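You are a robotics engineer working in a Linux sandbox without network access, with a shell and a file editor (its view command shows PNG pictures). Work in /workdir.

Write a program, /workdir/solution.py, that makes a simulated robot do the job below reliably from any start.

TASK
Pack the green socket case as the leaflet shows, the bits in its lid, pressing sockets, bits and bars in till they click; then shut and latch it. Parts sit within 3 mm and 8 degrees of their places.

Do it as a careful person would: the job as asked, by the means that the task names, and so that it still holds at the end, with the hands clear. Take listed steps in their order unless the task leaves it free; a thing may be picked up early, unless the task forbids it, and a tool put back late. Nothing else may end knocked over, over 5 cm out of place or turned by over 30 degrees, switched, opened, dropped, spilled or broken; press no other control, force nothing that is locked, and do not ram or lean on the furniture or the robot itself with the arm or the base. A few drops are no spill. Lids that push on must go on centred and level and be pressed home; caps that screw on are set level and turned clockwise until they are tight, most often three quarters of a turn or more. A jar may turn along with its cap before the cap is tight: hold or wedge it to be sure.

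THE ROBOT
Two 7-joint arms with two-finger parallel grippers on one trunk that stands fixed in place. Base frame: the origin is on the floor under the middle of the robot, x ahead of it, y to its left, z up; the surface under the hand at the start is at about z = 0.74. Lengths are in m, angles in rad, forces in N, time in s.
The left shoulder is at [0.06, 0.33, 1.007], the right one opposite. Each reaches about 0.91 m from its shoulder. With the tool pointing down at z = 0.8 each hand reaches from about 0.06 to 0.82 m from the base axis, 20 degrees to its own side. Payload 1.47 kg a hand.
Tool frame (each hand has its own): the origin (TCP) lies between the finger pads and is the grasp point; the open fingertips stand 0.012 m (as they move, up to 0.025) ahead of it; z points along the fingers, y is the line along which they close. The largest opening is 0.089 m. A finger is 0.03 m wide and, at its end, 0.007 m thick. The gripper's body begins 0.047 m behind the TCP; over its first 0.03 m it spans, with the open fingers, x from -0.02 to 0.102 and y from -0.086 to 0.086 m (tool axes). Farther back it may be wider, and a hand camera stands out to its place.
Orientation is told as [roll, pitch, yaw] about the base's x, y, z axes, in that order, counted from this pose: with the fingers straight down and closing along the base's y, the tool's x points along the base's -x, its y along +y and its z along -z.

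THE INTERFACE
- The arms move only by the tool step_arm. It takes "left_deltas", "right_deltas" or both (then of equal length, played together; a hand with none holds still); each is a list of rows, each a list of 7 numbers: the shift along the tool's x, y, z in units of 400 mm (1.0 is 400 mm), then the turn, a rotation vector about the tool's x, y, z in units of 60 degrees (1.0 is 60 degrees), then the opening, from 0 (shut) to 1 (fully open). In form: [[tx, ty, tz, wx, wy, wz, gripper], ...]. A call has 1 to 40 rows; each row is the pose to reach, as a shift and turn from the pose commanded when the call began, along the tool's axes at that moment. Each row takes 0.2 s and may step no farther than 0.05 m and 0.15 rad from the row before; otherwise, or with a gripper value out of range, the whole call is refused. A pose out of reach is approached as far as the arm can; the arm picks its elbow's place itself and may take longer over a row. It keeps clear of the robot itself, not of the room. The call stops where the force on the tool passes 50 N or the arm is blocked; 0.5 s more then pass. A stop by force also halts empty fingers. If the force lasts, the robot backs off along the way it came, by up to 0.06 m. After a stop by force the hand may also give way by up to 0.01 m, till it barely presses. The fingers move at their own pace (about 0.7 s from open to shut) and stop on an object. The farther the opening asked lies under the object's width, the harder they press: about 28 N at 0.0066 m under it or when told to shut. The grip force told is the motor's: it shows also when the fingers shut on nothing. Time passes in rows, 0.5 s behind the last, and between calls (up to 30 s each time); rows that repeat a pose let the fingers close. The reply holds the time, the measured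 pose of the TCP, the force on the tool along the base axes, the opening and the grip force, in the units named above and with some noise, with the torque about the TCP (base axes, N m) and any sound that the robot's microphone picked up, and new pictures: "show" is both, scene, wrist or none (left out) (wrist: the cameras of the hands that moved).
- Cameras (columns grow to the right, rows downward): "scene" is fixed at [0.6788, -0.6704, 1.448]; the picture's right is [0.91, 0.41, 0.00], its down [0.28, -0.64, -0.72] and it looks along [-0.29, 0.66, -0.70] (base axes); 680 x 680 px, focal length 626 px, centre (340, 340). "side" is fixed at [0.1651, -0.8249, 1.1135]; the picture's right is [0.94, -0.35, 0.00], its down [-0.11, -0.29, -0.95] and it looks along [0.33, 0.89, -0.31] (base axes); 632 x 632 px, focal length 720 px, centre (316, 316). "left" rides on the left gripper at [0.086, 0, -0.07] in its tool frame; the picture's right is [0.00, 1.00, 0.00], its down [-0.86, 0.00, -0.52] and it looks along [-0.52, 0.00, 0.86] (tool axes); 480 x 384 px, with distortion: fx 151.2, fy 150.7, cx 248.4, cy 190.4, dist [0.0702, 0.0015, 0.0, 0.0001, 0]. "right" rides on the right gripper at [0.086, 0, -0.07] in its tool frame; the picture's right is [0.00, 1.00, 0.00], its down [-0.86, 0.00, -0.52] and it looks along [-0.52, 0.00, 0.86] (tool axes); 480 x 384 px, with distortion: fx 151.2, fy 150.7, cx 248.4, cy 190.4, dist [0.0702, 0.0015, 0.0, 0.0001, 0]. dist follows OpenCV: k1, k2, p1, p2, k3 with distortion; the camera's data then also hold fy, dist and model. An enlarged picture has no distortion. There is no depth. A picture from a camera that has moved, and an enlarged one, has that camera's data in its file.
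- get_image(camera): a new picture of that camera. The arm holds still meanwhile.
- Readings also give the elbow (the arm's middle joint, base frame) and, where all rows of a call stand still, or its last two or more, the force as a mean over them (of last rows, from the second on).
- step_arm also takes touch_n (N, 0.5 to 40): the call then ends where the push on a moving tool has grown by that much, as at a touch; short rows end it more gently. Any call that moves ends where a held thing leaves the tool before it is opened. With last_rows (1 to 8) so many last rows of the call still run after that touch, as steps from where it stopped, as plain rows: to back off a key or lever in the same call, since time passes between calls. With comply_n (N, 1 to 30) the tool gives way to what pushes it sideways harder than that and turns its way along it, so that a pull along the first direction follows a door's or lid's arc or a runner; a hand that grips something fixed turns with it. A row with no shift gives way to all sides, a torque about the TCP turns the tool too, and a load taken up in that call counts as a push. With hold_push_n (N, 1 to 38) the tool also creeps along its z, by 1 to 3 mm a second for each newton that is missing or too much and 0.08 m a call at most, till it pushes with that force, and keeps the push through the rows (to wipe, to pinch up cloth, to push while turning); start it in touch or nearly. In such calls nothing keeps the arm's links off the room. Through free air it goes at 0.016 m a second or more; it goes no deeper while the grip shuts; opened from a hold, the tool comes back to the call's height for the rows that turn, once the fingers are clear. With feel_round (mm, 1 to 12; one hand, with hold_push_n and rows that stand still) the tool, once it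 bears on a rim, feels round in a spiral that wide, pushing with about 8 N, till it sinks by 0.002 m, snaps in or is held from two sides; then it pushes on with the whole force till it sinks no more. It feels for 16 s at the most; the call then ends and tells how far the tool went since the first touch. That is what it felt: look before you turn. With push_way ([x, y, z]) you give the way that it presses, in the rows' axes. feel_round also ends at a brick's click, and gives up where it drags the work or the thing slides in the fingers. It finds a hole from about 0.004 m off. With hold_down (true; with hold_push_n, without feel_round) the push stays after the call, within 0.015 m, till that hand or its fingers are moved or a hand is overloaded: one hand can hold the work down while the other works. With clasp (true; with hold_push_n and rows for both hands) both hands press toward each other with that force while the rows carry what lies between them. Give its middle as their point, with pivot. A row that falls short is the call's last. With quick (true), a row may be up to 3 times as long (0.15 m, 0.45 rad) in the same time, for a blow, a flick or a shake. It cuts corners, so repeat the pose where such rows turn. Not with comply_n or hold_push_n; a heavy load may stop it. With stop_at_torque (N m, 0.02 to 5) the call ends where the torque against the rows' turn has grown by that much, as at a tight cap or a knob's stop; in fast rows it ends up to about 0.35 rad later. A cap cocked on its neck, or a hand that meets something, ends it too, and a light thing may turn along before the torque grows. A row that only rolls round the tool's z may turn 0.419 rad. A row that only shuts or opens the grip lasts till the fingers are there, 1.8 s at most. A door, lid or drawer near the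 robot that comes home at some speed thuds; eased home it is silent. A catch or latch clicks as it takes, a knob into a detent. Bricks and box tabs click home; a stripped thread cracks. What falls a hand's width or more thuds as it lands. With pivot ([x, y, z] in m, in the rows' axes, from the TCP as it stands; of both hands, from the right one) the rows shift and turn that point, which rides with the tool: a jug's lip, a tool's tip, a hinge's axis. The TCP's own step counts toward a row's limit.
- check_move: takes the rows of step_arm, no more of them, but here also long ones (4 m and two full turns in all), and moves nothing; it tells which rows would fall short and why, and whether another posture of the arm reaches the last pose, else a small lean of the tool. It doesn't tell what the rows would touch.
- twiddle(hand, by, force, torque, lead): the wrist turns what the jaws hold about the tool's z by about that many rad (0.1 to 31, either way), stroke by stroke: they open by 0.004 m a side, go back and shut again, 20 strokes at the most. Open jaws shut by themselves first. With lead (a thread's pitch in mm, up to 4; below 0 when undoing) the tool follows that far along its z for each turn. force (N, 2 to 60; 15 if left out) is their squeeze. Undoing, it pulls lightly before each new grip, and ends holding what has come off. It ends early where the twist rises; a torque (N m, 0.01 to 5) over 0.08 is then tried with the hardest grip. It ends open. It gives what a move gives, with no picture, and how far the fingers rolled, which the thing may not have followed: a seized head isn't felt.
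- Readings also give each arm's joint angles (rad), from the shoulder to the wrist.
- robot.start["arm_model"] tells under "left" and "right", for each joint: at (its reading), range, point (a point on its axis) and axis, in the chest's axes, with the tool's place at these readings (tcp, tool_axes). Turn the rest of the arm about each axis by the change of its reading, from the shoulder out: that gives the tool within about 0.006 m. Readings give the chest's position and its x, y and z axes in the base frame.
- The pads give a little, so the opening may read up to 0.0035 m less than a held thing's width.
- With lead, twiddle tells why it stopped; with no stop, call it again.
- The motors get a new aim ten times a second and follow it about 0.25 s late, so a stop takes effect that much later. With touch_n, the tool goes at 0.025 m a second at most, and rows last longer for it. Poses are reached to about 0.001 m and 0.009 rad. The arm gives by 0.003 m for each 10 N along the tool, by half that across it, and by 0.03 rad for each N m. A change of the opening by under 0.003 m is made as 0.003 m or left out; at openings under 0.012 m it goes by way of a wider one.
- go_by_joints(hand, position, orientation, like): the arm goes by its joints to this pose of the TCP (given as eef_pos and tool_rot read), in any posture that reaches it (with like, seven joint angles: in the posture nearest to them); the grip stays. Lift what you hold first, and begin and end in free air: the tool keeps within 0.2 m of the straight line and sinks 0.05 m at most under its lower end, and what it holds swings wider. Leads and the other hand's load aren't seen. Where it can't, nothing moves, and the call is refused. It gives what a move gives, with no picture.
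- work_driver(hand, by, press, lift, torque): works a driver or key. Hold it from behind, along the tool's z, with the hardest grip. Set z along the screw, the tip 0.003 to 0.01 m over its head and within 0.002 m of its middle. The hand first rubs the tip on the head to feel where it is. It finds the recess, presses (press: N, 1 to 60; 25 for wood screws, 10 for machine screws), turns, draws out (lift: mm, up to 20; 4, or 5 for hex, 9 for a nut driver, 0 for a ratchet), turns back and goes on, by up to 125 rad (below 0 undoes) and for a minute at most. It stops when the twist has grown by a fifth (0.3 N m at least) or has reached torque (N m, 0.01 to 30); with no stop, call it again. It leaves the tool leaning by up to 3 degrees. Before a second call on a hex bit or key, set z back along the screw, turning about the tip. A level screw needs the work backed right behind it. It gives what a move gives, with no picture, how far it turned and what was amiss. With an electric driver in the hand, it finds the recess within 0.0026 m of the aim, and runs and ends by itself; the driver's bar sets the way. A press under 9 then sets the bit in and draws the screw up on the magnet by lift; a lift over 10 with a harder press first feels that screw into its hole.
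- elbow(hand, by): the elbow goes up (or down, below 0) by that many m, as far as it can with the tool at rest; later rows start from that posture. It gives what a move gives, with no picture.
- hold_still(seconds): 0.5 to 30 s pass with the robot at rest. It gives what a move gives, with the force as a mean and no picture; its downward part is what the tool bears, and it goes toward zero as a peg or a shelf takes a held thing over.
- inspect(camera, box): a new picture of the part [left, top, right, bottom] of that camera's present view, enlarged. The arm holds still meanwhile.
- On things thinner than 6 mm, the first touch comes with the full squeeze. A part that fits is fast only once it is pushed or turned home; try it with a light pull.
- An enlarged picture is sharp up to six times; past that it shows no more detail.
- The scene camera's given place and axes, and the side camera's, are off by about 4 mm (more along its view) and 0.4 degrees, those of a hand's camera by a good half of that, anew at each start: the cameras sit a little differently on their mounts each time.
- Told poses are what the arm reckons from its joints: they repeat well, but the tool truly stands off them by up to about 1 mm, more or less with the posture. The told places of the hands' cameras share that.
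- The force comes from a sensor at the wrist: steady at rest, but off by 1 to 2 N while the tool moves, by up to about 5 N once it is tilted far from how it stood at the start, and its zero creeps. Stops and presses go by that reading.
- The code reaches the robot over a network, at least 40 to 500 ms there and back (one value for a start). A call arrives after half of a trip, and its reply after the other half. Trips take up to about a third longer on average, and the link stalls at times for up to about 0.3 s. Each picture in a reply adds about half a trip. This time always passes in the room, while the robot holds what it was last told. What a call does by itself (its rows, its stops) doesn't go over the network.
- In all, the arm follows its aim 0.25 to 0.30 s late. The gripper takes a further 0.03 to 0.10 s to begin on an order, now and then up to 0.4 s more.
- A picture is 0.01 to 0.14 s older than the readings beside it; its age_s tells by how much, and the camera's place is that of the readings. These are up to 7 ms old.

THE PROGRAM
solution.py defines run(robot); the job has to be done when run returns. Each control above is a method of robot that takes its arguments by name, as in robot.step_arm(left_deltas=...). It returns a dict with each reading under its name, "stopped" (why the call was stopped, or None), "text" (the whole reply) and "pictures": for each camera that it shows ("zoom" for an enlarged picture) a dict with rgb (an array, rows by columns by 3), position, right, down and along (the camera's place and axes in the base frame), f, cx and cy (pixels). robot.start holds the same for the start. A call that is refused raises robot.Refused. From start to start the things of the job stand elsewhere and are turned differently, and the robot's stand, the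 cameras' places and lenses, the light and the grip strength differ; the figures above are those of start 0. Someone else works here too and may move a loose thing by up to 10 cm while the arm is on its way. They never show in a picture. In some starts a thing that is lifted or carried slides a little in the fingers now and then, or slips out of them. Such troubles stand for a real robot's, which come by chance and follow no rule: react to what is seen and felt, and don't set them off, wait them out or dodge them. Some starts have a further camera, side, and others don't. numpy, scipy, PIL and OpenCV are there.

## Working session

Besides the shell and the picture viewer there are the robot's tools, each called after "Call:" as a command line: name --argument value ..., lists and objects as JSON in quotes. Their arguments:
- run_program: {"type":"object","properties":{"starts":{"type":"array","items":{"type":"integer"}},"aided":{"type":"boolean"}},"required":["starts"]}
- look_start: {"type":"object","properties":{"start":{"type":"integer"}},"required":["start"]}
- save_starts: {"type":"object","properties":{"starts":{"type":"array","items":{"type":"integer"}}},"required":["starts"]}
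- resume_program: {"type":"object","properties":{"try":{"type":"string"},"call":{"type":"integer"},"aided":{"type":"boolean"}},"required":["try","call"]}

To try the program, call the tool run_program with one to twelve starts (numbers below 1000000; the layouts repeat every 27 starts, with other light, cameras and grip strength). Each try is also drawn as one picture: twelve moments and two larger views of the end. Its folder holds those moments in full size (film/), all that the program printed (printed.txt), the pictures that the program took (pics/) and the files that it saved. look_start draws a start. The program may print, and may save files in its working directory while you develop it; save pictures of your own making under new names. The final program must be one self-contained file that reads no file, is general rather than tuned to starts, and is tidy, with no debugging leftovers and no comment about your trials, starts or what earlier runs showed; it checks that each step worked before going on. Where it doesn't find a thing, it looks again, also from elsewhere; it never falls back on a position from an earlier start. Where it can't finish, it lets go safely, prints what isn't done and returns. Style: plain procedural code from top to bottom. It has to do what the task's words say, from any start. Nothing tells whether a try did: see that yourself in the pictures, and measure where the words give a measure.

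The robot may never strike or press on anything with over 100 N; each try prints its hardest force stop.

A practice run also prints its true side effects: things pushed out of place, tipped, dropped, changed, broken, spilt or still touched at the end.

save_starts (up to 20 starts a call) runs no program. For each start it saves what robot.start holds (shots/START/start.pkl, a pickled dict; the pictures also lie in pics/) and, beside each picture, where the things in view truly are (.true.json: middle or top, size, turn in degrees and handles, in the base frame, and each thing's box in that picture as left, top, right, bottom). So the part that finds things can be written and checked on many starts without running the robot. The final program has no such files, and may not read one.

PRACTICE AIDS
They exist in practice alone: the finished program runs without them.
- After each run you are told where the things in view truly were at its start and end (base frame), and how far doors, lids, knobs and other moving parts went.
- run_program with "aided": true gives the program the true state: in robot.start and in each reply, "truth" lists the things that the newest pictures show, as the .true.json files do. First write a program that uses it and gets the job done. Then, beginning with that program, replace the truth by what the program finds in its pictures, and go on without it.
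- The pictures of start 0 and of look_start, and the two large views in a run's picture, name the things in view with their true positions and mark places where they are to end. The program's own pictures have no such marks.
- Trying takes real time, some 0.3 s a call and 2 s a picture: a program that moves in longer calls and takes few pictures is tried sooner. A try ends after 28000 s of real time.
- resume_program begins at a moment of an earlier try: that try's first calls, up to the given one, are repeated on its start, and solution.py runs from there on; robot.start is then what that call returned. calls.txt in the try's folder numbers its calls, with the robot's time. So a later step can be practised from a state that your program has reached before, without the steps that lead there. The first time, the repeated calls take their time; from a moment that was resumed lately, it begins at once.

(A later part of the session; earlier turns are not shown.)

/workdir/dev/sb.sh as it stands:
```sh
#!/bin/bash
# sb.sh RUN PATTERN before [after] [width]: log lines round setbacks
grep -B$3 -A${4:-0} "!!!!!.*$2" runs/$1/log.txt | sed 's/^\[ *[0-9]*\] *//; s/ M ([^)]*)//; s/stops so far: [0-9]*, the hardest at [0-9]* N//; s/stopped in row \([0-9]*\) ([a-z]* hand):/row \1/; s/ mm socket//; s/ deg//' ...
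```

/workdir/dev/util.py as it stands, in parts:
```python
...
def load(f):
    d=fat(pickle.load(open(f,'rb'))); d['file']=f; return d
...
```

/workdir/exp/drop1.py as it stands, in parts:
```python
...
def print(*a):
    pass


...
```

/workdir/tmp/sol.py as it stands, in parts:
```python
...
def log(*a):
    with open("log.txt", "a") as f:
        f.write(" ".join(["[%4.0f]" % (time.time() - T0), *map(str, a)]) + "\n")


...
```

```bash
cd /workdir && cat > dev/lg.sh <<'EOF'
#!/bin/bash
# lg.sh RUN FROM TO (call numbers)
sed -E 's/^\[ *[0-9]+\] +//' /workdir/runs/*$1/log.txt | awk -v a=$2 -v b=$3 '/^#[0-9]+ /{n=substr($1,2)+0} n>=a&&n<=b' | sed -E 's/ q \([^)]*\)//; s/ M \([^)]*\)//; s/stops so far: [0-9]*, the hardest at [0-9]* N//' | cut -c1-${5:-170} | head -${4:-70}
EOF
dev/lg.sh 032_start237 600 670 80
```

```text
#600 t804 r n3 (354.8 134.0 835.4) (-82 0 0) err (-0.5 0.0 0.4) F (-0.1 0.3 0.1) w 0.0/0.0 g23  
===== ratchet clicked True
--- move red bit left (0 0) cost 0.2 seat
#601 t805 r n1 (354.8 133.5 865.1) (-82 -0 0) err (-0.5 -0.5 0.1) F (0.2 0.4 -0.2) w 0.0/0.0 g23  
#602 t808 r n0 (300.7 -499.4 1030.0) (-132 0 -0) err (0.7 0.6 0.0) F (0.2 0.3 0.0) w 0.0/0.0 g23  
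#603 t809 r n1 (299.9 -499.9 1030.1) (-132 0 -0) err (-0.1 0.1 0.1) F (0.2 0.4 0.1) w 0.0/0.0 g23  
#604 t814 l n0 (470.5 -131.9 865.0) (-111 0 -0) err (-0.7 -0.3 0.0) F (0.2 0.1 -0.4) w 17.9/17.6 g0  
#605 t815 l n2 (471.0 -132.3 834.5) (-111 -0 -0) err (-0.2 -0.7 -0.5) F (0.0 0.3 -0.2) w 28.9/29.3 g0  
sight red bit (-1.8 -0.3 0.0) 1.3 deg 0.64
#607 t817 l n3 (469.3 -132.2 798.3) (-113 -0 0) err (-0.1 -0.3 -0.3) F (-0.2 0.1 0.4) w 28.9/29.3 g0  
#608 t820 l n11 (469.1 -132.1 768.0) (-113 -0 0) err (-0.3 -0.2 -0.6) F (0.1 -0.3 -0.5) w 28.9/29.3 g0 {'touch_n': 5} 
#609 t820 l n1 (469.1 -132.2 768.2) (-113 -0 0) err (-0.3 -0.3 -0.4) F (0.0 -0.2 -0.2) w 17.2/0.0 g28  
#610 t822 l n5 (469.5 -131.8 834.3) (-113 -0 0) err (0.1 0.1 -0.7) F (-0.3 0.2 -1.0) w 17.2/0.0 g28  
#611 t825 l n11 (554.0 186.0 835.2) (-172 0 0) err (-0.3 -0.8 0.2) F (0.1 0.0 -0.5) w 17.2/0.0 g28  
case (-1.1 2.0 0.1) -0.2 deg 0.68
held red bit (-0.5 0.1 0.3) 0.6 deg 0.63
#614 t827 l n3 (553.5 188.7 794.9) (-172 0 0) err (-0.5 -0.3 -0.1) F (0.1 0.2 -0.7) w 17.2/0.0 g28  
case (0.1 -0.1 0.6) -0.1 deg 0.64
held red bit (-0.1 0.1 0.2) 0.7 deg 0.62
#617 t829 l n1 (553.5 188.6 793.1) (-172 -0 0) err (-0.5 -0.4 0.3) F (0.0 0.4 -0.8) w 17.2/0.0 g28  
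#618 t831 l n6 (553.8 188.6 776.4) (-172 -0 0) err (-0.2 -0.4 0.6) F (-0.4 0.1 1.4) w 17.2/0.0 g28 {'touch_n': 3} 
contact red bit (-0.2 -0.3 -1.4)
#619 t832 l n3 (552.1 188.6 776.4) (-172 -0 1) err (0.6 -0.0 0.6) F (1.9 1.0 1.1) w 17.2/0.0 g27  
#620 t833 l n1 (552.1 188.6 776.4) (-172 -0 0) err (0.0 0.0 0.0) F (1.4 0.5 -0.1) w 17.2/0.0 g28  
#621 t835 l n1 (551.7 188.1 775.7) (-172 -0 0) err (-0.4 -0.5 -0.7) F (0.0 0.3 -0.5) w 24.8/23.2 g16  
#622 t836 l n2 (551.3 188.7 799.7) (-172 -0 1) err (-0.8 0.1 -4.2) F (-0.1 1.3 -8.5) w 24.4/23.2 g16  
#623 t837 l n2 (535.2 185.8 803.5) (-172 -0 0) err (-0.8 -0.6 -0.4) F (-0.2 0.3 -1.0) w 18.5/23.2 g0  stopped in row 2 (left hand): the held thing left the tool; the comm
!!!!! the left hand was stopped: stopped in row 2 (left hand): the held thing left the tool; the commanded pose is now the measured one
#624 t838 l n3 (535.0 185.5 835.2) (-172 -0 0) err (-0.2 -0.3 0.2) F (0.0 0.3 -0.6) w 23.7/23.2 g0  
#625 t839 r n1 (300.0 -499.8 1030.1) (-132 0 -0) err (0.0 0.2 0.1) F (0.0 0.1 -0.2) w 0.0/0.0 g23  
--- move red bit left (0 0) cost 2.9 seat
#626 t840 l n1 (553.2 189.0 834.2) (-172 -0 -0) err (-0.1 0.3 -0.8) F (0.3 -0.1 -0.9) w 23.7/22.3 g0  
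#627 t842 l n3 (485.8 139.7 849.9) (-173 -0 10) err (0.3 0.7 -0.1) F (-0.1 0.2 -0.5) w 23.7/22.3 g0  
#629 t843 l n3 (475.6 218.8 849.4) (-173 -0 10) err (0.5 0.5 -0.6) F (-0.1 0.0 -0.7) w 23.7/22.3 g0  
case (-7.4 0.7 -0.3) 1.3 deg 0.71
sight red bit (13.5 21.5 -2.1) 1.6 deg 0.70 close
#632 t847 l n3 (554.2 189.1 834.2) (-173 -0 -0) err (0.9 0.4 -0.8) F (-0.1 0.2 -0.5) w 23.7/22.3 g0  
--- move red bit left (-0 1) cost 2.9 seat
#633 t848 l n1 (567.6 209.8 835.4) (-171 0 1) err (1.0 -0.4 0.4) F (0.3 -0.6 -0.7) w 29.6/29.3 g0  
#634 t849 l n3 (500.1 159.7 849.6) (-171 -0 10) err (-0.1 0.7 -0.4) F (0.0 0.2 -0.7) w 29.6/29.3 g0  
#636 t851 l n3 (488.4 238.7 849.9) (-171 -0 10) err (0.4 0.7 -0.1) F (-0.3 0.2 -0.7) w 29.6/29.3 g0  
case (-0.3 0.2 0.0) 0.2 deg 0.73
sight red bit (0.4 -0.6 1.5) 1.5 deg 0.66 close
#639 t855 l n3 (567.0 210.3 835.2) (-171 0 1) err (0.4 0.1 0.2) F (0.0 0.2 -0.2) w 29.6/29.3 g0  
#640 t856 l n2 (568.1 209.9 807.2) (-171 -0 -1) err (0.6 0.1 0.1) F (0.0 0.5 -0.4) w 29.6/29.3 g0  
#641 t859 l n11 (568.7 210.2 776.8) (-171 -0 -1) err (1.2 0.4 -0.3) F (-0.1 -0.1 -0.4) w 29.6/29.3 g0 {'touch_n': 5} 
#642 t864 l n1 (568.6 214.0 777.4) (-171 -0 -1) err (1.1 4.2 0.3) F (-1.8 4.7 1.5) w 21.2/0.0 g28  
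#643 t866 l n3 (568.6 214.0 777.4) (-171 -0 -1) err (1.1 4.2 -5.7) F (0.7 0.2 -1.4) w 21.2/0.0 g28 {'touch_n': 5} stopped in row 3 (left hand): TOUCH
pull 0.9999999999999999
#644 t867 l n4 (565.8 210.8 831.2) (-171 0 -0) err (-2.8 -3.2 -3.8) F (-2.8 -2.1 -7.9) w 21.2/0.0 g28  
#645 t868 l n2 (546.6 191.7 834.6) (-171 0 1) err (0.7 2.1 -0.4) F (1.1 3.7 -4.8) w 21.2/0.0 g28  
case (5.9 2.5 -0.5) -0.0 deg 0.10
case (5.5 -0.9 -0.3) 0.4 deg 0.19
case score 0.21
!!!!! the case is not where it was
#652 t874 l n1 (546.8 191.2 834.6) (-171 -0 1) err (0.9 1.6 -0.4) F (1.5 3.1 -5.1) w 21.2/0.0 g28  
#653 t876 l n4 (532.8 246.9 837.6) (-169 1 0) err (9.6 -41.6 2.6) F (-0.2 -0.6 -2.3) w 22.4/0.0 g28  stopped in row 3 (left hand): the held thing left the tool; the comma
#654 t877 l n1 (533.0 246.9 837.2) (-169 1 0) err (0.2 0.0 -0.4) F (1.1 -0.7 -2.1) w 22.4/0.0 g28  
#655 t878 l n3 (584.5 301.2 832.2) (-170 1 -1) err (-2.7 -3.6 -2.8) F (-3.6 -3.1 -1.7) w 21.2/0.0 g28  
held red bit (-0.7 1.0 -6.9) 29.3 deg 0.59
#657 t880 l n5 (596.8 307.1 788.7) (-171 1 -29) err (3.1 0.4 0.3) F (5.5 0.8 -1.7) w 22.0/0.0 g28  
#658 t882 l n15 (595.5 306.9 774.9) (-171 0 -29) err (1.8 0.2 28.5) F (3.4 0.2 -1.5) w 22.0/0.0 g28 {'touch_n': 3.5} stopped in row 7 (left hand): TOUCH
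put down at (16.5)
#659 t883 l n10 (595.3 306.9 774.9) (-170 0 -29) err (1.6 0.2 28.5) F (2.1 -0.1 -1.1) w 22.0/0.0 g28 {'touch_n': 3.5} stopped in row 2 (left hand): TOUCH
put down at (16.5)
#660 t884 l n10 (595.4 306.9 774.9) (-170 0 -29) err (1.7 0.2 28.5) F (2.4 0.6 -0.8) w 22.0/0.0 g28 {'touch_n': 3.5} stopped in row 3 (left hand): TOUCH
put down at (16.5)
#661 t886 l n5 (593.3 305.6 834.0) (-171 1 -30) err (-2.1 -1.3 -1.0) F (-1.3 0.2 -2.0) w 19.6/0.0 g28  
#662 t888 l n30 (595.3 309.2 826.6) (-171 1 -29) err (-0.1 2.3 81.6) F (2.0 4.2 -1.6) w 9.2/0.0 g28 {'touch_n': 3} stopped in row 5 (left hand): TOUCH
#663 t889 l n1 (595.3 309.1 826.2) (-171 1 -29) err (0.0 -0.1 -0.4) F (0.1 -0.3 -0.3) w 19.2/19.2 g0  
#664 t890 l n1 (593.7 305.7 835.3) (-172 1 -29) err (-1.6 -3.5 0.3) F (-0.1 -0.3 -0.8) w 19.2/19.2 g0  
#665 t891 r n1 (300.0 -499.8 1030.1) (-132 0 -0) err (0.0 0.2 0.1) F (0.1 0.2 0.0) w 0.0/0.0 g22  
#666 t892 l n1 (592.8 306.0 864.4) (-172 1 -29) err (-2.5 -3.2 -0.6) F (0.1 -0.5 -0.6) w 19.2/19.2 g0  
#667 t896 l n0 (459.6 251.4 1020.2) (90 0 10) err (0.0 -0.8 0.2) F (0.1 -0.2 -0.8) w 19.2/19.2 g0  
#668 t897 l n1 (459.7 251.6 1020.0) (90 0 10) err (0.1 -0.6 0.0) F (0.1 -0.1 -0.7) w 59.2/60.0 g0  
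calibrate left (0.5 0.7 -2.3) 0.89
```

```bash
cd /workdir && cat dev/pick.py; ls runs/032_start237/pics | awk -F_ '$1+0>=605 && $1+0<=660' | tr '\n' ' '
```

```text
"""pick.py size RUN:call[,call..] ... : montage of given dumps"""
import sys; sys.path.insert(0,'/workdir/dev')
from vis import *
size=int(sys.argv[1]); M={p['name']:p['model'] for p in leaflet_parts()}; M['case']=case_model(leaflet_parts()); ims=[]
for a in sys.argv[2:]:
    if ':' not in a: continue
    run,cs=a.split(':')
    for c in cs.split(','):
        f=glob.glob(f'/workdir/runs/*{run}/d{int(c):04d}_*.pkl')[-1]; d,V=views_in(f)
        ims.append(overlay(V[0],[(M[d['name']],d['pose'])],size,pad=60,hidden=d.get('hidden',()),text='%s %s %.2f'%(f.split('/')[-1][1:-4],d['name'][:6],d['score']),crop=d['name']!='case' and 'full' not in sys.argv,lines='lines' in sys.argv))
save('/workdir/tmp/s1.png',mont(ims,min(len(ims),1300//size),size))
608_zoom.json 608_zoom.png 609_zoom.json 609_zoom.png 611_zoom.json 611_zoom.png 612_zoom.json 612_zoom.png 628_zoom.json 628_zoom.png 634_zoom.json 634_zoom.png 635_zoom.json 635_zoom.png 638_zoom.json 638_zoom.png 639_zoom.json 639_zoom.png 653_zoom.json 653_zoom.png 659_zoom.json 659_zoom.png 660_zoom.json 660_zoom.png 
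```

```bash
cd /workdir && for r in runs/032_start23* runs/030_start22*; do grep -A4 "contact red bit" $r/log.txt | sed -E 's/^\[ *[0-9]+\] +//; s/ q \([^)]*\)//; s/ M \([^)]*\)//' | sed -n '4,5p' | cut -c1-120; done
```

```text
#704 t1054 l n1 (671.9 136.4 776.7) (177 -0 -1) err (0.2 -0.1 -0.2) F (0.0 -0.2 -0.2) w 23.2/23.3 g0  stops so far: 2, t
#705 t1055 l n2 (671.4 136.3 803.7) (177 -0 -1) err (-0.3 -0.2 -0.2) F (-0.6 -0.2 -0.3) w 23.2/23.3 g0  stops so far: 2,
#563 t732 l n1 (631.7 202.9 775.9) (173 0 0) err (0.0 -0.1 -0.3) F (0.9 -0.7 -0.4) w 23.2/23.3 g1  
#564 t734 l n2 (631.5 203.1 803.7) (173 0 0) err (-0.2 0.1 -0.2) F (-0.1 -0.1 -0.5) w 23.2/23.3 g0  
held red bit (-0.2 -0.1 0.0) 0.4 deg 0.65
#574 t808 r n1 (595.3 56.3 795.5) (180 -0 1) err (-0.1 -0.4 0.4) F (-1.0 -0.8 -0.2) w 17.2/0.0 g28  stops so far: 2, the
#655 t847 r n1 (585.9 65.0 775.8) (3 -0 0) err (-0.1 0.0 -0.2) F (-1.0 -0.7 0.2) w 23.1/23.2 g0  stops so far: 1, the ha
#656 t848 r n2 (585.7 64.6 803.7) (3 -0 0) err (-0.3 -0.4 -0.2) F (-1.2 -0.8 -0.1) w 23.1/23.2 g0  stops so far: 1, the 
#763 t998 l n1 (667.1 71.1 775.9) (-177 -0 -0) err (0.1 0.0 -0.1) F (0.2 -0.2 0.4) w 23.1/23.2 g0  
#764 t1000 l n2 (667.0 70.7 804.1) (-178 -0 -0) err (0.0 -0.4 0.2) F (0.1 0.0 0.3) w 23.1/23.2 g0  
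#570 t797 r n1 (586.4 90.0 776.6) (-180 0 1) err (0.0 -0.2 -0.4) F (1.1 0.3 -0.2) w 23.2/23.2 g0  stops so far: 2, the h
#571 t798 r n2 (586.5 89.8 803.8) (-180 0 1) err (0.1 -0.4 -0.1) F (0.3 0.1 -0.3) w 23.2/23.2 g0  stops so far: 2, the h
#957 t1348 l n1 (646.4 105.3 776.7) (-180 0 -1) err (0.1 -0.1 0.0) F (-0.4 -0.1 0.3) w 23.2/23.1 g0  
#958 t1349 l n2 (646.4 105.1 803.9) (-180 0 -1) err (0.1 -0.3 0.0) F (-0.5 -0.3 0.0) w 23.2/23.1 g0  
#621 t835 l n1 (551.7 188.1 775.7) (-172 -0 0) err (-0.4 -0.5 -0.7) F (0.0 0.3 -0.5) w 24.8/23.2 g16  
#622 t836 l n2 (551.3 188.7 799.7) (-172 -0 1) err (-0.8 0.1 -4.2) F (-0.1 1.3 -8.5) w 24.4/23.2 g16  
#687 t897 r n1 (608.5 16.2 776.8) (-1 -0 3) err (0.1 -0.2 -0.2) F (-0.1 0.0 0.1) w 23.2/23.3 g0  stops so far: 1, the ha
#688 t898 r n2 (608.4 16.4 803.4) (-1 -0 3) err (0.0 0.0 -0.5) F (-0.1 -0.2 -0.2) w 23.2/23.3 g0  stops so far: 1, the h
#1078 t1363 l n1 (643.7 96.1 777.3) (-178 0 1) err (-0.3 0.2 -0.1) F (0.0 -0.6 0.8) w 23.2/23.3 g0  
#1079 t1364 l n2 (643.3 96.3 803.9) (-178 0 1) err (-0.7 0.4 0.0) F (-0.3 -0.6 0.8) w 23.2/23.3 g0  
#758 t989 l n1 (538.1 96.9 776.3) (178 -0 0) err (0.1 0.1 -0.1) F (0.6 0.5 -0.2) w 23.2/23.0 g0  stops so far: 1, the ha
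#759 t990 l n2 (537.8 96.7 804.0) (178 -0 0) err (-0.2 -0.1 0.1) F (0.3 0.5 -0.1) w 23.2/23.0 g0  stops so far: 1, the h
#583 t722 r n1 (693.4 -11.4 776.1) (173 -0 1) err (0.0 -0.8 -0.8) F (1.6 -0.7 -0.2) w 23.2/23.3 g0  stops so far: 1, the
#584 t723 r n2 (693.3 -10.7 804.5) (174 -0 1) err (-0.1 -0.1 0.6) F (-0.6 -0.4 0.2) w 23.2/23.3 g0  stops so far: 1, the
#1044 t1335 r n1 (566.4 3.9 776.5) (1 -0 1) err (-0.5 -0.1 -0.1) F (0.5 0.1 0.7) w 23.1/23.2 g0  stops so far: 1, the ha
#1045 t1336 r n2 (565.9 3.8 803.7) (1 -0 1) err (-1.0 -0.2 -0.2) F (0.3 -0.2 0.3) w 23.1/23.2 g0  stops so far: 1, the h
#702 t998 r n1 (602.0 73.6 776.8) (-177 0 1) err (-0.1 0.6 -0.2) F (-0.6 -1.4 0.0) w 22.7/23.3 g0  stops so far: 4, the 
#703 t1000 r n2 (601.8 73.6 804.2) (-177 -0 1) err (-0.3 0.6 0.3) F (-0.1 0.0 -0.3) w 23.2/23.3 g0  stops so far: 4, the
#820 t1102 l n1 (611.6 137.5 776.6) (5 -0 2) err (0.1 0.6 -0.1) F (0.5 0.2 -0.1) w 23.1/23.2 g0  
#821 t1103 l n2 (611.0 137.6 803.6) (5 -0 2) err (-0.5 0.7 -0.3) F (0.9 -0.3 -0.7) w 23.1/23.2 g0  
```

```bash
cd /workdir && cat > dev/widths.py <<'EOF'
import re,glob,collections
import numpy as np
pat=re.compile(r'#(\d+) t\d+ (\w) n(\d+) \(([^)]*)\) \(([^)]*)\) err \(([^)]*)\) F \(([^)]*)\) w ([\d.]+)/([\d.]+) g(-?\d+)')
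rel=[];tk=collections.defaultdict(list)
for f in sorted(glob.glob('runs/0[23]*/log.txt')):
    if f<'runs/024': continue
    prev=None;name=None
    for l in open(f):
        m=re.search(r'--- (move|lid|latch|drag|draw) (.*?) (left|right)',l)
        if '---' in l: name=m.group(2) if m and m.group(1)=='move' else None
        m=pat.search(l)
        if not m: continue
        w,o,g=float(m.group(8)),float(m.group(9)),int(m.group(10))
        if prev and name:
            pw,po,pl=prev
            if po==0 and pw>3 and o>0 and m.group(3)=='1': rel.append((round(w-o,1),g,f[5:17],m.group(1),name))
            if o==0 and po>0 and "'touch_n': 5" in pl:
                d=min((w-(po-12),w-(po-5)),key=abs)
                tk[name.split()[-1]].append((round(d,1),w,po,f[5:17],m.group(1)))
        prev=(w,o,l)
rel.sort(); print(len(rel),rel[:6],rel[-8:])
for k,v in tk.items():
    v.sort(); print(k,len(v),np.percentile([x[0] for x in v],[5,50,95])); print('  ',[x for x in v if abs(x[0])>1.5])
EOF
timeout 60 python3 dev/widths.py; grep -n "BIT_CLIPS =" src/*.py
```

```text
1531 [(-0.8, 0, '024_start149', '647', 'long bar'), (-0.8, 0, '024_start150', '716', 'white bit'), (-0.8, 0, '029_start193', '3254', 'purple bit'), (-0.8, 0, '029_start195', '3777', 'green bit'), (-0.8, 0, '030_start220', '983', 'long bar'), (-0.8, 0, '032_start236', '988', 'orange bit')] [(0.6, 0, '030_start218', '897', 'blue bit'), (0.6, 0, '030_start223', '658', '17 mm socket'), (0.6, 0, '032_start229', '656', 'ratchet'), (0.6, 0, '032_start231', '523', 'ratchet'), (0.7, 0, '026_start157', '351', '14 mm socket'), (0.7, 0, '027_start160', '339', '14 mm socket'), (1.1, 19, '032_start238', '805', 'blue bit'), (1.6, 16, '032_start237', '621', 'red bit')]
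socket 1002 [-0.9 -0.4  0.1]
   [(-30.0, 0.0, 42.0, '027_start179', '2705'), (-30.0, 0.0, 42.0, '027_start179', '2723'), (-30.0, 0.0, 42.0, '027_start179', '2738'), (-24.0, 0.0, 36.0, '027_start161', '383'), (-24.0, 0.0, 36.0, '029_start189', '972'), (-24.0, 0.0, 36.0, '030_start218', '489'), (-20.5, 0.0, 32.5, '027_start160', '251'), (-20.5, 0.0, 32.5, '027_start164', '308'), (-20.5, 0.0, 32.5, '027_start182', '267'), (-20.5, 0.0, 32.5, '030_start224', '326'), (-19.0, 0.0, 31.0, '024_start147', '286'), (-19.0, 0.0, 31.0, '024_start154', '691'), (-18.5, 0.0, 30.5, '029_start190', '413'), (-18.5, 0.0, 30.5, '030_start220', '170'), (-18.5, 0.0, 30.5, '032_start237', '163'), (-18.0, 0.0, 30.0, '024_start148', '266'), (-18.0, 0.0, 30.0, '026_start155', '99'), (-18.0, 0.0, 30.0, '030_start217', '109'), (-17.0, 0.0, 29.0, '027_start159', '119'), (-17.0, 0.0, 29.0, '029_start195', '136'), (-11.5, 0.0, 23.5, '027_start179', '2127'), (-11.0, 0.0, 23.0, '027_start179', '1610'), (-11.0, 0.0, 23.0, '027_start179', '1643'), (-11.0, 0.0, 23.0, '027_start179', '185'), (-11.0, 0.0, 23.0, '027_start179', '2147'), (-11.0, 0.0, 23.0, '027_start179', '2181'), (-11.0, 0.0, 23.0, '027_start179', '2336'), (-11.0, 0.0, 23.0, '027_start179', '239'), (-3.4, 21.6, 30.0, '031_start227', '134'), (-2.8, 22.2, 30.0, '029_start195', '660'), (-1.6, 18.9, 32.5, '032_start229', '316'), (1.6, 25.6, 36.0, '027_start167', '728'), (1.9, 18.9, 29.0, '024_start154', '158'), (2.0, 26.0, 36.0, '027_start167', '654'), (2.8, 26.8, 36.0, '029_start193', '1676'), (3.2, 21.2, 30.0, '031_start227', '154')]
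bar 133 [-0.5 -0.4  0.1]
   []
ratchet 78 [-5.1  1.4  2.7]
   [(-13.0, 0.0, 25.0, '029_start190', '2590'), (-5.1, 7.9, 25.0, '029_start189', '1859'), (-5.1, 7.9, 25.0, '029_start189', '1867'), (-5.1, 7.9, 25.0, '029_start189', '1875'), (-5.1, 7.9, 25.0, '029_start189', '1883'), (-5.1, 7.9, 25.0, '029_start189', '1891'), (-5.0, 8.0, 25.0, '031_start228', '549'), (-5.0, 8.0, 25.0, '031_start228', '564'), (-5.0, 8.0, 25.0, '031_start228', '579'), (-5.0, 8.0, 25.0, '031_start228', '594'), (-5.0, 8.0, 25.0, '031_start228', '611'), (-5.0, 8.0, 25.0, '031_start228', '632'), (2.0, 8.0, 18.0, '029_start202', '2471'), (2.0, 8.0, 18.0, '029_start202', '2704'), (2.0, 8.0, 18.0, '029_start202', '2733'), (2.5, 15.5, 25.0, '030_start221', '709'), (2.6, 8.6, 18.0, '029_start189', '1756'), (2.6, 15.6, 25.0, '027_start167', '943'), (2.6, 15.6, 25.0, '030_start219', '741'), (2.7, 15.7, 18.0, '029_start190', '2862'), (2.7, 15.7, 25.0, '030_start222', '537'), (3.0, 16.0, 18.0, '031_start226', '474'), (3.0, 16.0, 25.0, '031_start227', '598'), (3.1, 16.1, 18.0, '029_start193', '2355')]
bit 423 [-0.3  0.   0.4]
   [(-17.3, 0.0, 29.3, '027_start179', '1286'), (-17.3, 0.0, 29.3, '030_start223', '976'), (-17.3, 0.0, 29.3, '032_start230', '833'), (-7.0, 0.0, 19.0, '031_start226', '702'), (-7.0, 0.0, 19.0, '031_start226', '822'), (-7.0, 0.0, 19.0, '031_start228', '765'), (-7.0, 0.0, 19.0, '031_start228', '877'), (-3.1, 21.2, 29.3, '032_start237', '642'), (3.1, 53.1, 62.0, '029_start202', '3891'), (3.3, 53.3, 62.0, '029_start189', '3057'), (3.4, 20.7, 29.3, '029_start195', '3802')]
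src/40_things.py:11:BIT_CLIPS = [105, 70, 35, 0, -35, -70, -105]
```

```bash
cd /workdir && grep -n "hardest at 73" runs/032_start234/log.txt | head -1 | cut -c1-60; n=$(grep "hardest at 73" runs/032_start234/log.txt | head -1 | sed -E 's/.*#([0-9]+) .*/\1/'); dev/lg.sh 032_start234 $((n-12)) $((n+6)) 40 190; timeout 20 python3 -c "
import pickle,glob
k=pickle.load(open(sorted(glob.glob('runs/032_start234/k*.pkl'))[5],'rb')); print(k['room'], k['case'][:3,3])"
```

```text
1025:[1712]    #985 t1256 r n1 (684.6 -140.7 794.7) (-177 0 
#973 t1247 r n1 (682.9 -138.7 792.4) (-177 0 -6) err (-0.4 0.6 0.4) F (-11.1 -0.6 3.4) w 17.2/0.0 g28  
#974 t1248 r n6 (682.9 -138.9 792.5) (-177 0 -6) err (-0.4 0.4 17.5) F (-5.3 0.0 1.0) w 17.2/0.0 g28 {'touch_n': 3} stopped in row 1 (right hand): TOUCH
contact white bit (-0.4 0.4 15.5)
#975 t1249 r n4 (680.3 -139.4 806.8) (-177 0 -8) err (-2.6 -0.5 -3.7) F (-4.3 0.6 -3.2) w 17.2/0.0 g28  
case (0.3 0.1 1.2) 0.1 deg 0.57
held white bit (0.4 -0.1 -0.2) 0.5 deg 0.67
#978 t1251 r n2 (684.4 -136.5 801.3) (-178 -1 -5) err (0.1 2.7 6.0) F (-30.1 -4.4 1.1) w 17.2/0.0 g28  
#979 t1252 r n1 (684.4 -136.3 801.3) (-178 -1 -5) err (0.1 2.9 6.0) F (-34.4 -5.1 -0.6) w 17.2/0.0 g28  
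#980 t1253 r n1 (684.7 -136.7 800.6) (-177 -1 -5) err (0.4 2.5 5.3) F (-32.8 -4.2 1.1) w 17.2/0.0 g28  
#981 t1254 r n1 (684.8 -136.8 800.4) (-177 -1 -5) err (0.5 2.4 5.1) F (-33.9 -4.0 1.1) w 17.2/0.0 g28  
case (-0.4 -0.4 1.0) -0.1 deg 0.53
held white bit (0.2 -0.0 0.0) 0.7 deg 0.67
#984 t1255 r n1 (686.1 -138.0 798.6) (-177 -0 -4) err (2.7 1.7 3.4) F (-19.5 -0.1 8.6) w 17.2/0.0 g28  
#985 t1256 r n1 (684.6 -140.7 794.7) (-177 0 -5) err (1.2 -1.0 -0.5) F (-3.2 0.4 0.1) w 17.2/0.0 g28   | stopped in row 1 (right hand): the force on the tool passed its limit at 73 N (the re
!!!!! the right hand was stopped: stopped in row 1 (right hand): the force on the tool passed its limit at 73 N (the readings are from after the stop); the commanded pose is now the measured
#986 t1257 l n1 (299.7 500.1 1029.9) (132 -0 -0) err (-0.3 0.1 -0.1) F (-0.4 0.0 0.6) w 0.0/0.0 g22  
#987 t1258 r n3 (684.9 -140.1 836.6) (-177 0 -5) err (0.3 0.6 1.6) F (-0.3 0.3 -1.0) w 17.2/0.0 g27  
#988 t1262 r n16 (560.5 -271.0 835.1) (-177 -0 -7) err (1.2 0.5 0.1) F (0.4 0.2 -0.1) w 17.2/0.0 g28  
held white bit (1.2 -0.1 0.0) 0.7 deg 0.68
#990 t1263 r n3 (559.5 -271.0 799.0) (-177 0 -8) err (1.1 0.6 1.1) F (0.5 0.2 -0.6) w 17.2/0.0 g28  
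#991 t1266 r n15 (559.9 -270.8 768.2) (-177 0 -8) err (1.5 0.8 12.3) F (0.8 0.4 -0.3) w 17.2/0.0 g28 {'touch_n': 3.5}  | stopped in row 13 (right hand): TOUCH
put down at (0.3)
{'cloth': (array([ 0.322, -0.43 ,  0.74 ]), array([0.678, 0.33 , 0.74 ])), 'wall': np.float64(0.8000000000000005), 'leaflet': (np.float64(0.6780000000000004), np.float64(-0.21799999999999953))} [ 0.51626608 -0.04311008  0.73964789]
```

```bash
cd /workdir && dev/sb.sh 032_start237 "flap is not" 16 0 160; echo; dev/sb.sh 032_start238 "flap is not" 10 0 160; echo; for s in 229 231 233; do grep -A22 -- "--- lid" runs/032_start$s/log.txt | sed -E 's/^\[ *[0-9]+\] +//; s/ q \([^)]*\)//; s/ M \([^)]*\)//; s/stops so.*//' | grep -E -A3 " n2[0-9] .*w 4|--- lid" | grep -E -v "case" | cut -c1-130 | tail -5; echo; done
```

```text
case (0.1 -0.3 -0.4) -0.2 0.75
seated white bit (-0.6 -0.3 -0.1) 1.4 0.49
case (-0.3 -0.2 -0.6) 0.1 0.70
seated ratchet (-0.4 -0.3 -0.5) 0.3 0.72
--- lid left (90, 0, 0)
#1241 t1579 l n0 (671.1 188.2 864.9) (100 -0 -0) err (0.6 -0.4 -0.1) F (1.0 -0.4 -0.5) w 80.0/80.0 g0  
#1242 t1580 l n2 (671.0 188.8 835.0) (100 0 -0) err (0.5 0.2 0.0) F (1.2 0.0 -0.5) w 48.0/48.0 g0  
case (-1.8 2.2 0.0) 0.6 0.65
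#1244 t1582 l n1 (669.0 191.3 835.5) (100 0 -0) err (0.4 -0.2 0.5) F (1.4 -0.2 -0.5) w 48.0/48.0 g0  
case (-0.1 -0.1 -0.0) -0.1 0.65
#1246 t1584 l n2 (669.3 191.1 807.3) (100 0 -0) err (0.8 -0.2 0.7) F (1.2 -0.1 -0.6) w 48.0/48.0 g0  
#1247 t1585 l n1 (668.4 191.0 806.7) (100 0 -0) err (-0.1 -0.3 0.1) F (1.4 -0.5 -0.1) w 48.0/48.0 g0  
#1248 t1588 l n11 (668.5 191.4 776.3) (100 0 -0) err (0.0 0.1 -0.3) F (1.1 -0.4 -0.4) w 48.0/48.0 g0 {'touch_n': 5} 
#1249 t1592 l n20 (652.7 188.5 802.8) (100 -1 0) err (4.2 0.8 5.3) F (5.7 0.5 4.8) w 49.1/48.0 g3  
#1250 t1593 l n2 (665.1 190.7 801.0) (100 0 -0) err (0.1 0.1 -0.8) F (1.2 -0.6 -1.0) w 48.0/48.0 g0  
#1251 t1595 l n1 (669.3 191.6 809.5) (100 -1 0) err (4.3 1.0 7.7) F (4.1 0.9 7.6) w 0.0/0.0 g22  
!!!!! the latch flap is not between the fingers

#1209 t1505 r n0 (689.0 -86.7 864.9) (-90 0 0) err (-0.1 0.4 -0.1) F (0.3 -0.2 -0.2) w 80.0/80.0 g0  
#1210 t1506 r n2 (689.0 -86.8 834.5) (-90 -0 0) err (-0.1 0.3 -0.5) F (0.3 0.0 -0.2) w 48.1/48.0 g0  
case (-0.8 0.1 -0.3) 0.1 0.65
#1212 t1507 r n1 (689.0 -86.9 834.7) (-90 0 0) err (0.7 -0.0 -0.3) F (0.4 0.0 -0.2) w 48.1/48.0 g0  
case (-0.2 0.1 -0.2) 0.3 0.66
#1214 t1509 r n2 (687.9 -86.5 806.8) (-90 0 0) err (-0.2 -0.1 0.3) F (0.0 0.2 -0.4) w 48.1/48.0 g0  
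#1215 t1512 r n11 (687.7 -86.5 776.5) (-90 0 0) err (-0.4 -0.1 0.0) F (0.2 0.0 -0.4) w 48.1/48.0 g0 {'touch_n': 5} 
#1216 t1517 r n20 (672.6 -87.0 802.7) (-90 1 0) err (4.8 -0.6 5.3) F (5.1 -0.1 4.9) w 49.2/48.0 g4  
#1217 t1518 r n2 (684.3 -86.3 801.6) (-90 -0 0) err (-0.3 0.1 -0.0) F (0.2 -0.1 -0.3) w 48.1/48.0 g0  
#1218 t1519 r n1 (688.0 -86.4 809.8) (-90 1 0) err (3.4 0.0 8.2) F (2.9 -0.5 7.1) w 0.0/0.0 g22  
!!!!! the latch flap is not between the fingers

--
#1044 t1744 r n20 (682.8 -98.7 797.3) (-101 0 0) err (-0.5 0.3 -0.4) F (1.3 -0.2 0.6) w 47.5/48.0 g0  
#1045 t1746 r n2 (699.2 -102.0 801.1) (-101 0 0) err (-0.6 0.3 -0.8) F (1.1 0.1 0.7) w 47.5/48.0 g0  
#1046 t1747 r n1 (698.9 -102.0 801.2) (-101 0 0) err (-0.9 0.3 -0.7) F (0.5 -0.2 0.9) w 10.5/0.0 g28  
#1047 t1749 r n6 (686.2 -99.5 856.2) (-101 0 -0) err (0.7 -0.0 -0.6) F (3.9 -0.1 -1.3) w 9.7/0.0 g28  

--
#792 t1015 l n20 (685.6 94.2 797.5) (85 0 0) err (-0.3 -0.1 0.2) F (0.5 0.3 -0.6) w 48.1/48.0 g0  
#793 t1016 l n2 (702.5 92.7 801.6) (85 0 -0) err (-0.1 0.0 0.0) F (0.1 0.4 -0.5) w 48.1/48.0 g0  
#794 t1018 l n1 (702.6 92.9 801.8) (85 0 0) err (-0.0 0.2 0.2) F (0.1 0.8 0.0) w 10.5/0.0 g28  
#795 t1019 l n6 (689.3 94.1 856.5) (85 -0 -0) err (1.1 0.0 0.1) F (3.9 -0.1 -1.9) w 9.7/0.0 g28  

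--
#899 t1138 r n20 (656.8 -37.9 795.4) (-88 0 0) err (0.2 0.4 -0.4) F (-1.3 -1.5 -0.2) w 48.1/48.0 g0  
#900 t1139 r n2 (672.9 -37.9 799.5) (-88 0 0) err (-0.5 -0.2 -0.6) F (-1.5 -1.5 -0.5) w 48.1/48.0 g0  
#901 t1140 r n1 (673.2 -37.7 800.2) (-88 0 0) err (-0.2 -0.0 0.1) F (-2.1 -1.6 0.0) w 10.4/0.0 g28  
#902 t1142 r n6 (660.2 -38.2 855.2) (-88 0 0) err (1.3 -0.0 0.3) F (2.4 0.3 -2.0) w 9.6/0.0 g28  
```

```bash
cd /workdir && for f in runs/0[123]*/log.txt; do grep -A14 -- "--- lid" $f | grep -E " n20 .*w 4" | sed -E 's/^\[ *[0-9]+\] +//; s/ q \([^)]*\)//; s/ M \([^)]*\)//; s/stops so.*//; s/t[0-9]+ //' | sed "s|^|${f:5:13} |" | awk '{print $1,$2,$3,$11,$12,$13,$14,$15,$16,$17,$18}'; done | paste - - | cut -c1-170; dev/lg.sh 032_start237 1252 1400 200 | grep -v "^#" | grep -v "^seated\|^case (" | head -20
```

```text
019_start135/ #750 l err (0.3 -0.2 -0.2) F (1.3 -0.6 1.1)	019_start136/ #1191 l err (-0.4 -0.1 -0.1) F (-0.8 0.8 0.9)
019_start138/ #790 l err (0.3 -0.6 -0.4) F (-0.4 0.9 0.2)	019_start139/ #914 r err (-0.0 0.3 -0.1) F (1.6 1.7 0.6)
019_start141/ #813 r err (0.3 -0.0 -0.0) F (0.2 0.2 0.3)	019_start145/ #843 l err (-0.0 -0.4 0.0) F (0.3 -0.4 0.7)
019_start146/ #890 r err (-0.1 0.2 -0.7) F (0.6 1.2 0.9)	019_start153/ #796 r err (0.5 0.3 -0.0) F (0.6 -0.8 0.4)
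024_start142/ #908 r err (-0.1 0.1 -0.5) F (0.3 -0.1 0.0)	024_start143/ #923 r err (-0.2 0.2 0.2) F (0.2 0.3 0.1)
024_start147/ #1043 l err (-0.7 0.8 -0.1) F (-0.2 -0.3 0.1)	024_start148/ #1103 r err (-0.3 -0.4 0.3) F (0.1 -1.0 -0.1)
024_start149/ #969 l err (0.2 0.2 0.5) F (0.8 -1.0 1.3)	024_start150/ #825 l err (-0.1 -0.1 0.4) F (0.1 0.3 -0.3)
024_start151/ #743 r err (-0.0 0.0 0.7) F (0.0 -0.3 -0.3)	024_start152/ #1626 r err (0.0 0.3 -0.2) F (0.2 -1.3 -0.8)
027_start160/ #996 l err (0.3 -0.2 -0.2) F (0.5 0.6 0.7)	027_start161/ #912 l err (0.4 -0.6 -0.1) F (0.0 -0.5 -0.1)
027_start161/ #1010 l err (0.1 -0.6 0.8) F (0.7 -0.2 0.7)	027_start164/ #996 l err (0.1 0.1 -0.6) F (0.3 -0.6 1.1)
027_start167/ #1237 l err (-0.4 -0.4 0.1) F (0.3 -0.3 -1.0)	027_start169/ #862 r err (-0.4 0.1 -0.3) F (-0.1 -0.8 1.1)
027_start171/ #929 l err (0.3 0.3 -0.3) F (0.5 0.6 0.3)	027_start182/ #937 l err (-0.6 -0.1 -0.0) F (0.8 0.0 0.2)
030_start216/ #1091 l err (0.1 0.1 0.0) F (-0.5 1.0 -0.2)	030_start217/ #1003 l err (0.1 -0.1 0.0) F (0.7 -0.4 0.8)
030_start218/ #1030 r err (-0.1 -0.7 -0.5) F (0.6 0.5 0.1)	030_start219/ #1065 l err (0.2 -0.5 -0.0) F (0.2 0.0 -0.9)
030_start221/ #1073 l err (0.2 -0.0 -0.0) F (0.8 0.4 0.3)	030_start222/ #837 r err (-0.1 0.3 0.5) F (0.7 -0.1 0.6)
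030_start223/ #1411 r err (-0.5 0.2 -0.4) F (0.4 -0.2 0.8)	030_start224/ #950 r err (-0.0 0.1 -0.0) F (0.1 -0.1 0.2)
030_start225/ #1074 l err (-0.1 0.1 -0.1) F (1.3 -0.1 0.0)	032_start229/ #1044 r err (-0.5 0.3 -0.4) F (1.3 -0.2 0.6)
032_start230/ #1029 l err (0.1 0.4 -0.0) F (0.1 1.1 0.5)	032_start231/ #792 l err (-0.3 -0.1 0.2) F (0.5 0.3 -0.6)
032_start232/ #827 r err (-0.4 0.3 -0.1) F (-0.2 -0.9 0.0)	032_start233/ #899 r err (0.2 0.4 -0.4) F (-1.3 -1.5 -0.2)
032_start234/ #1090 r err (-0.7 0.2 0.3) F (0.5 0.0 -0.1)	032_start235/ #823 r err (-0.1 0.3 0.4) F (0.6 0.5 0.4)
032_start236/ #1216 r err (0.2 0.2 0.7) F (0.6 -0.8 1.3)	032_start237/ #1249 l err (4.2 0.8 5.3) F (5.7 0.5 4.8)
032_start237/ #1347 l err (-0.2 -0.1 0.2) F (1.0 -0.3 -0.8)	032_start238/ #1216 r err (4.8 -0.6 5.3) F (5.1 -0.1 4.9)
032_start238/ #1312 r err (-0.4 -0.4 -0.1) F (0.7 -0.1 -0.1)	
calibrate left (0.4 0.7 -2.2) 0.82
calibrate left (0.4 0.6 -2.3) 0.79
calibrate right (0.6 2.3 -3.6) 0.89
calibrate right (0.6 2.3 -3.7) 0.82
case score 0.73
survey (427.6 147.9 740.0) []
--- lid left (90, 0, 0)
shut case (426.7 147.4 740.0) 9.8 deg score 0.77
latch options [(np.float64(0.1162996337872374), 'left', 0), (np.float64(-0.0909523283654393), 'left', -15), (np.float64(0.0030487415183569067), 'left', -30), (np.float64(
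--- latch right
back at (92.6 0.1 31.1)
===== latch clicked True
```

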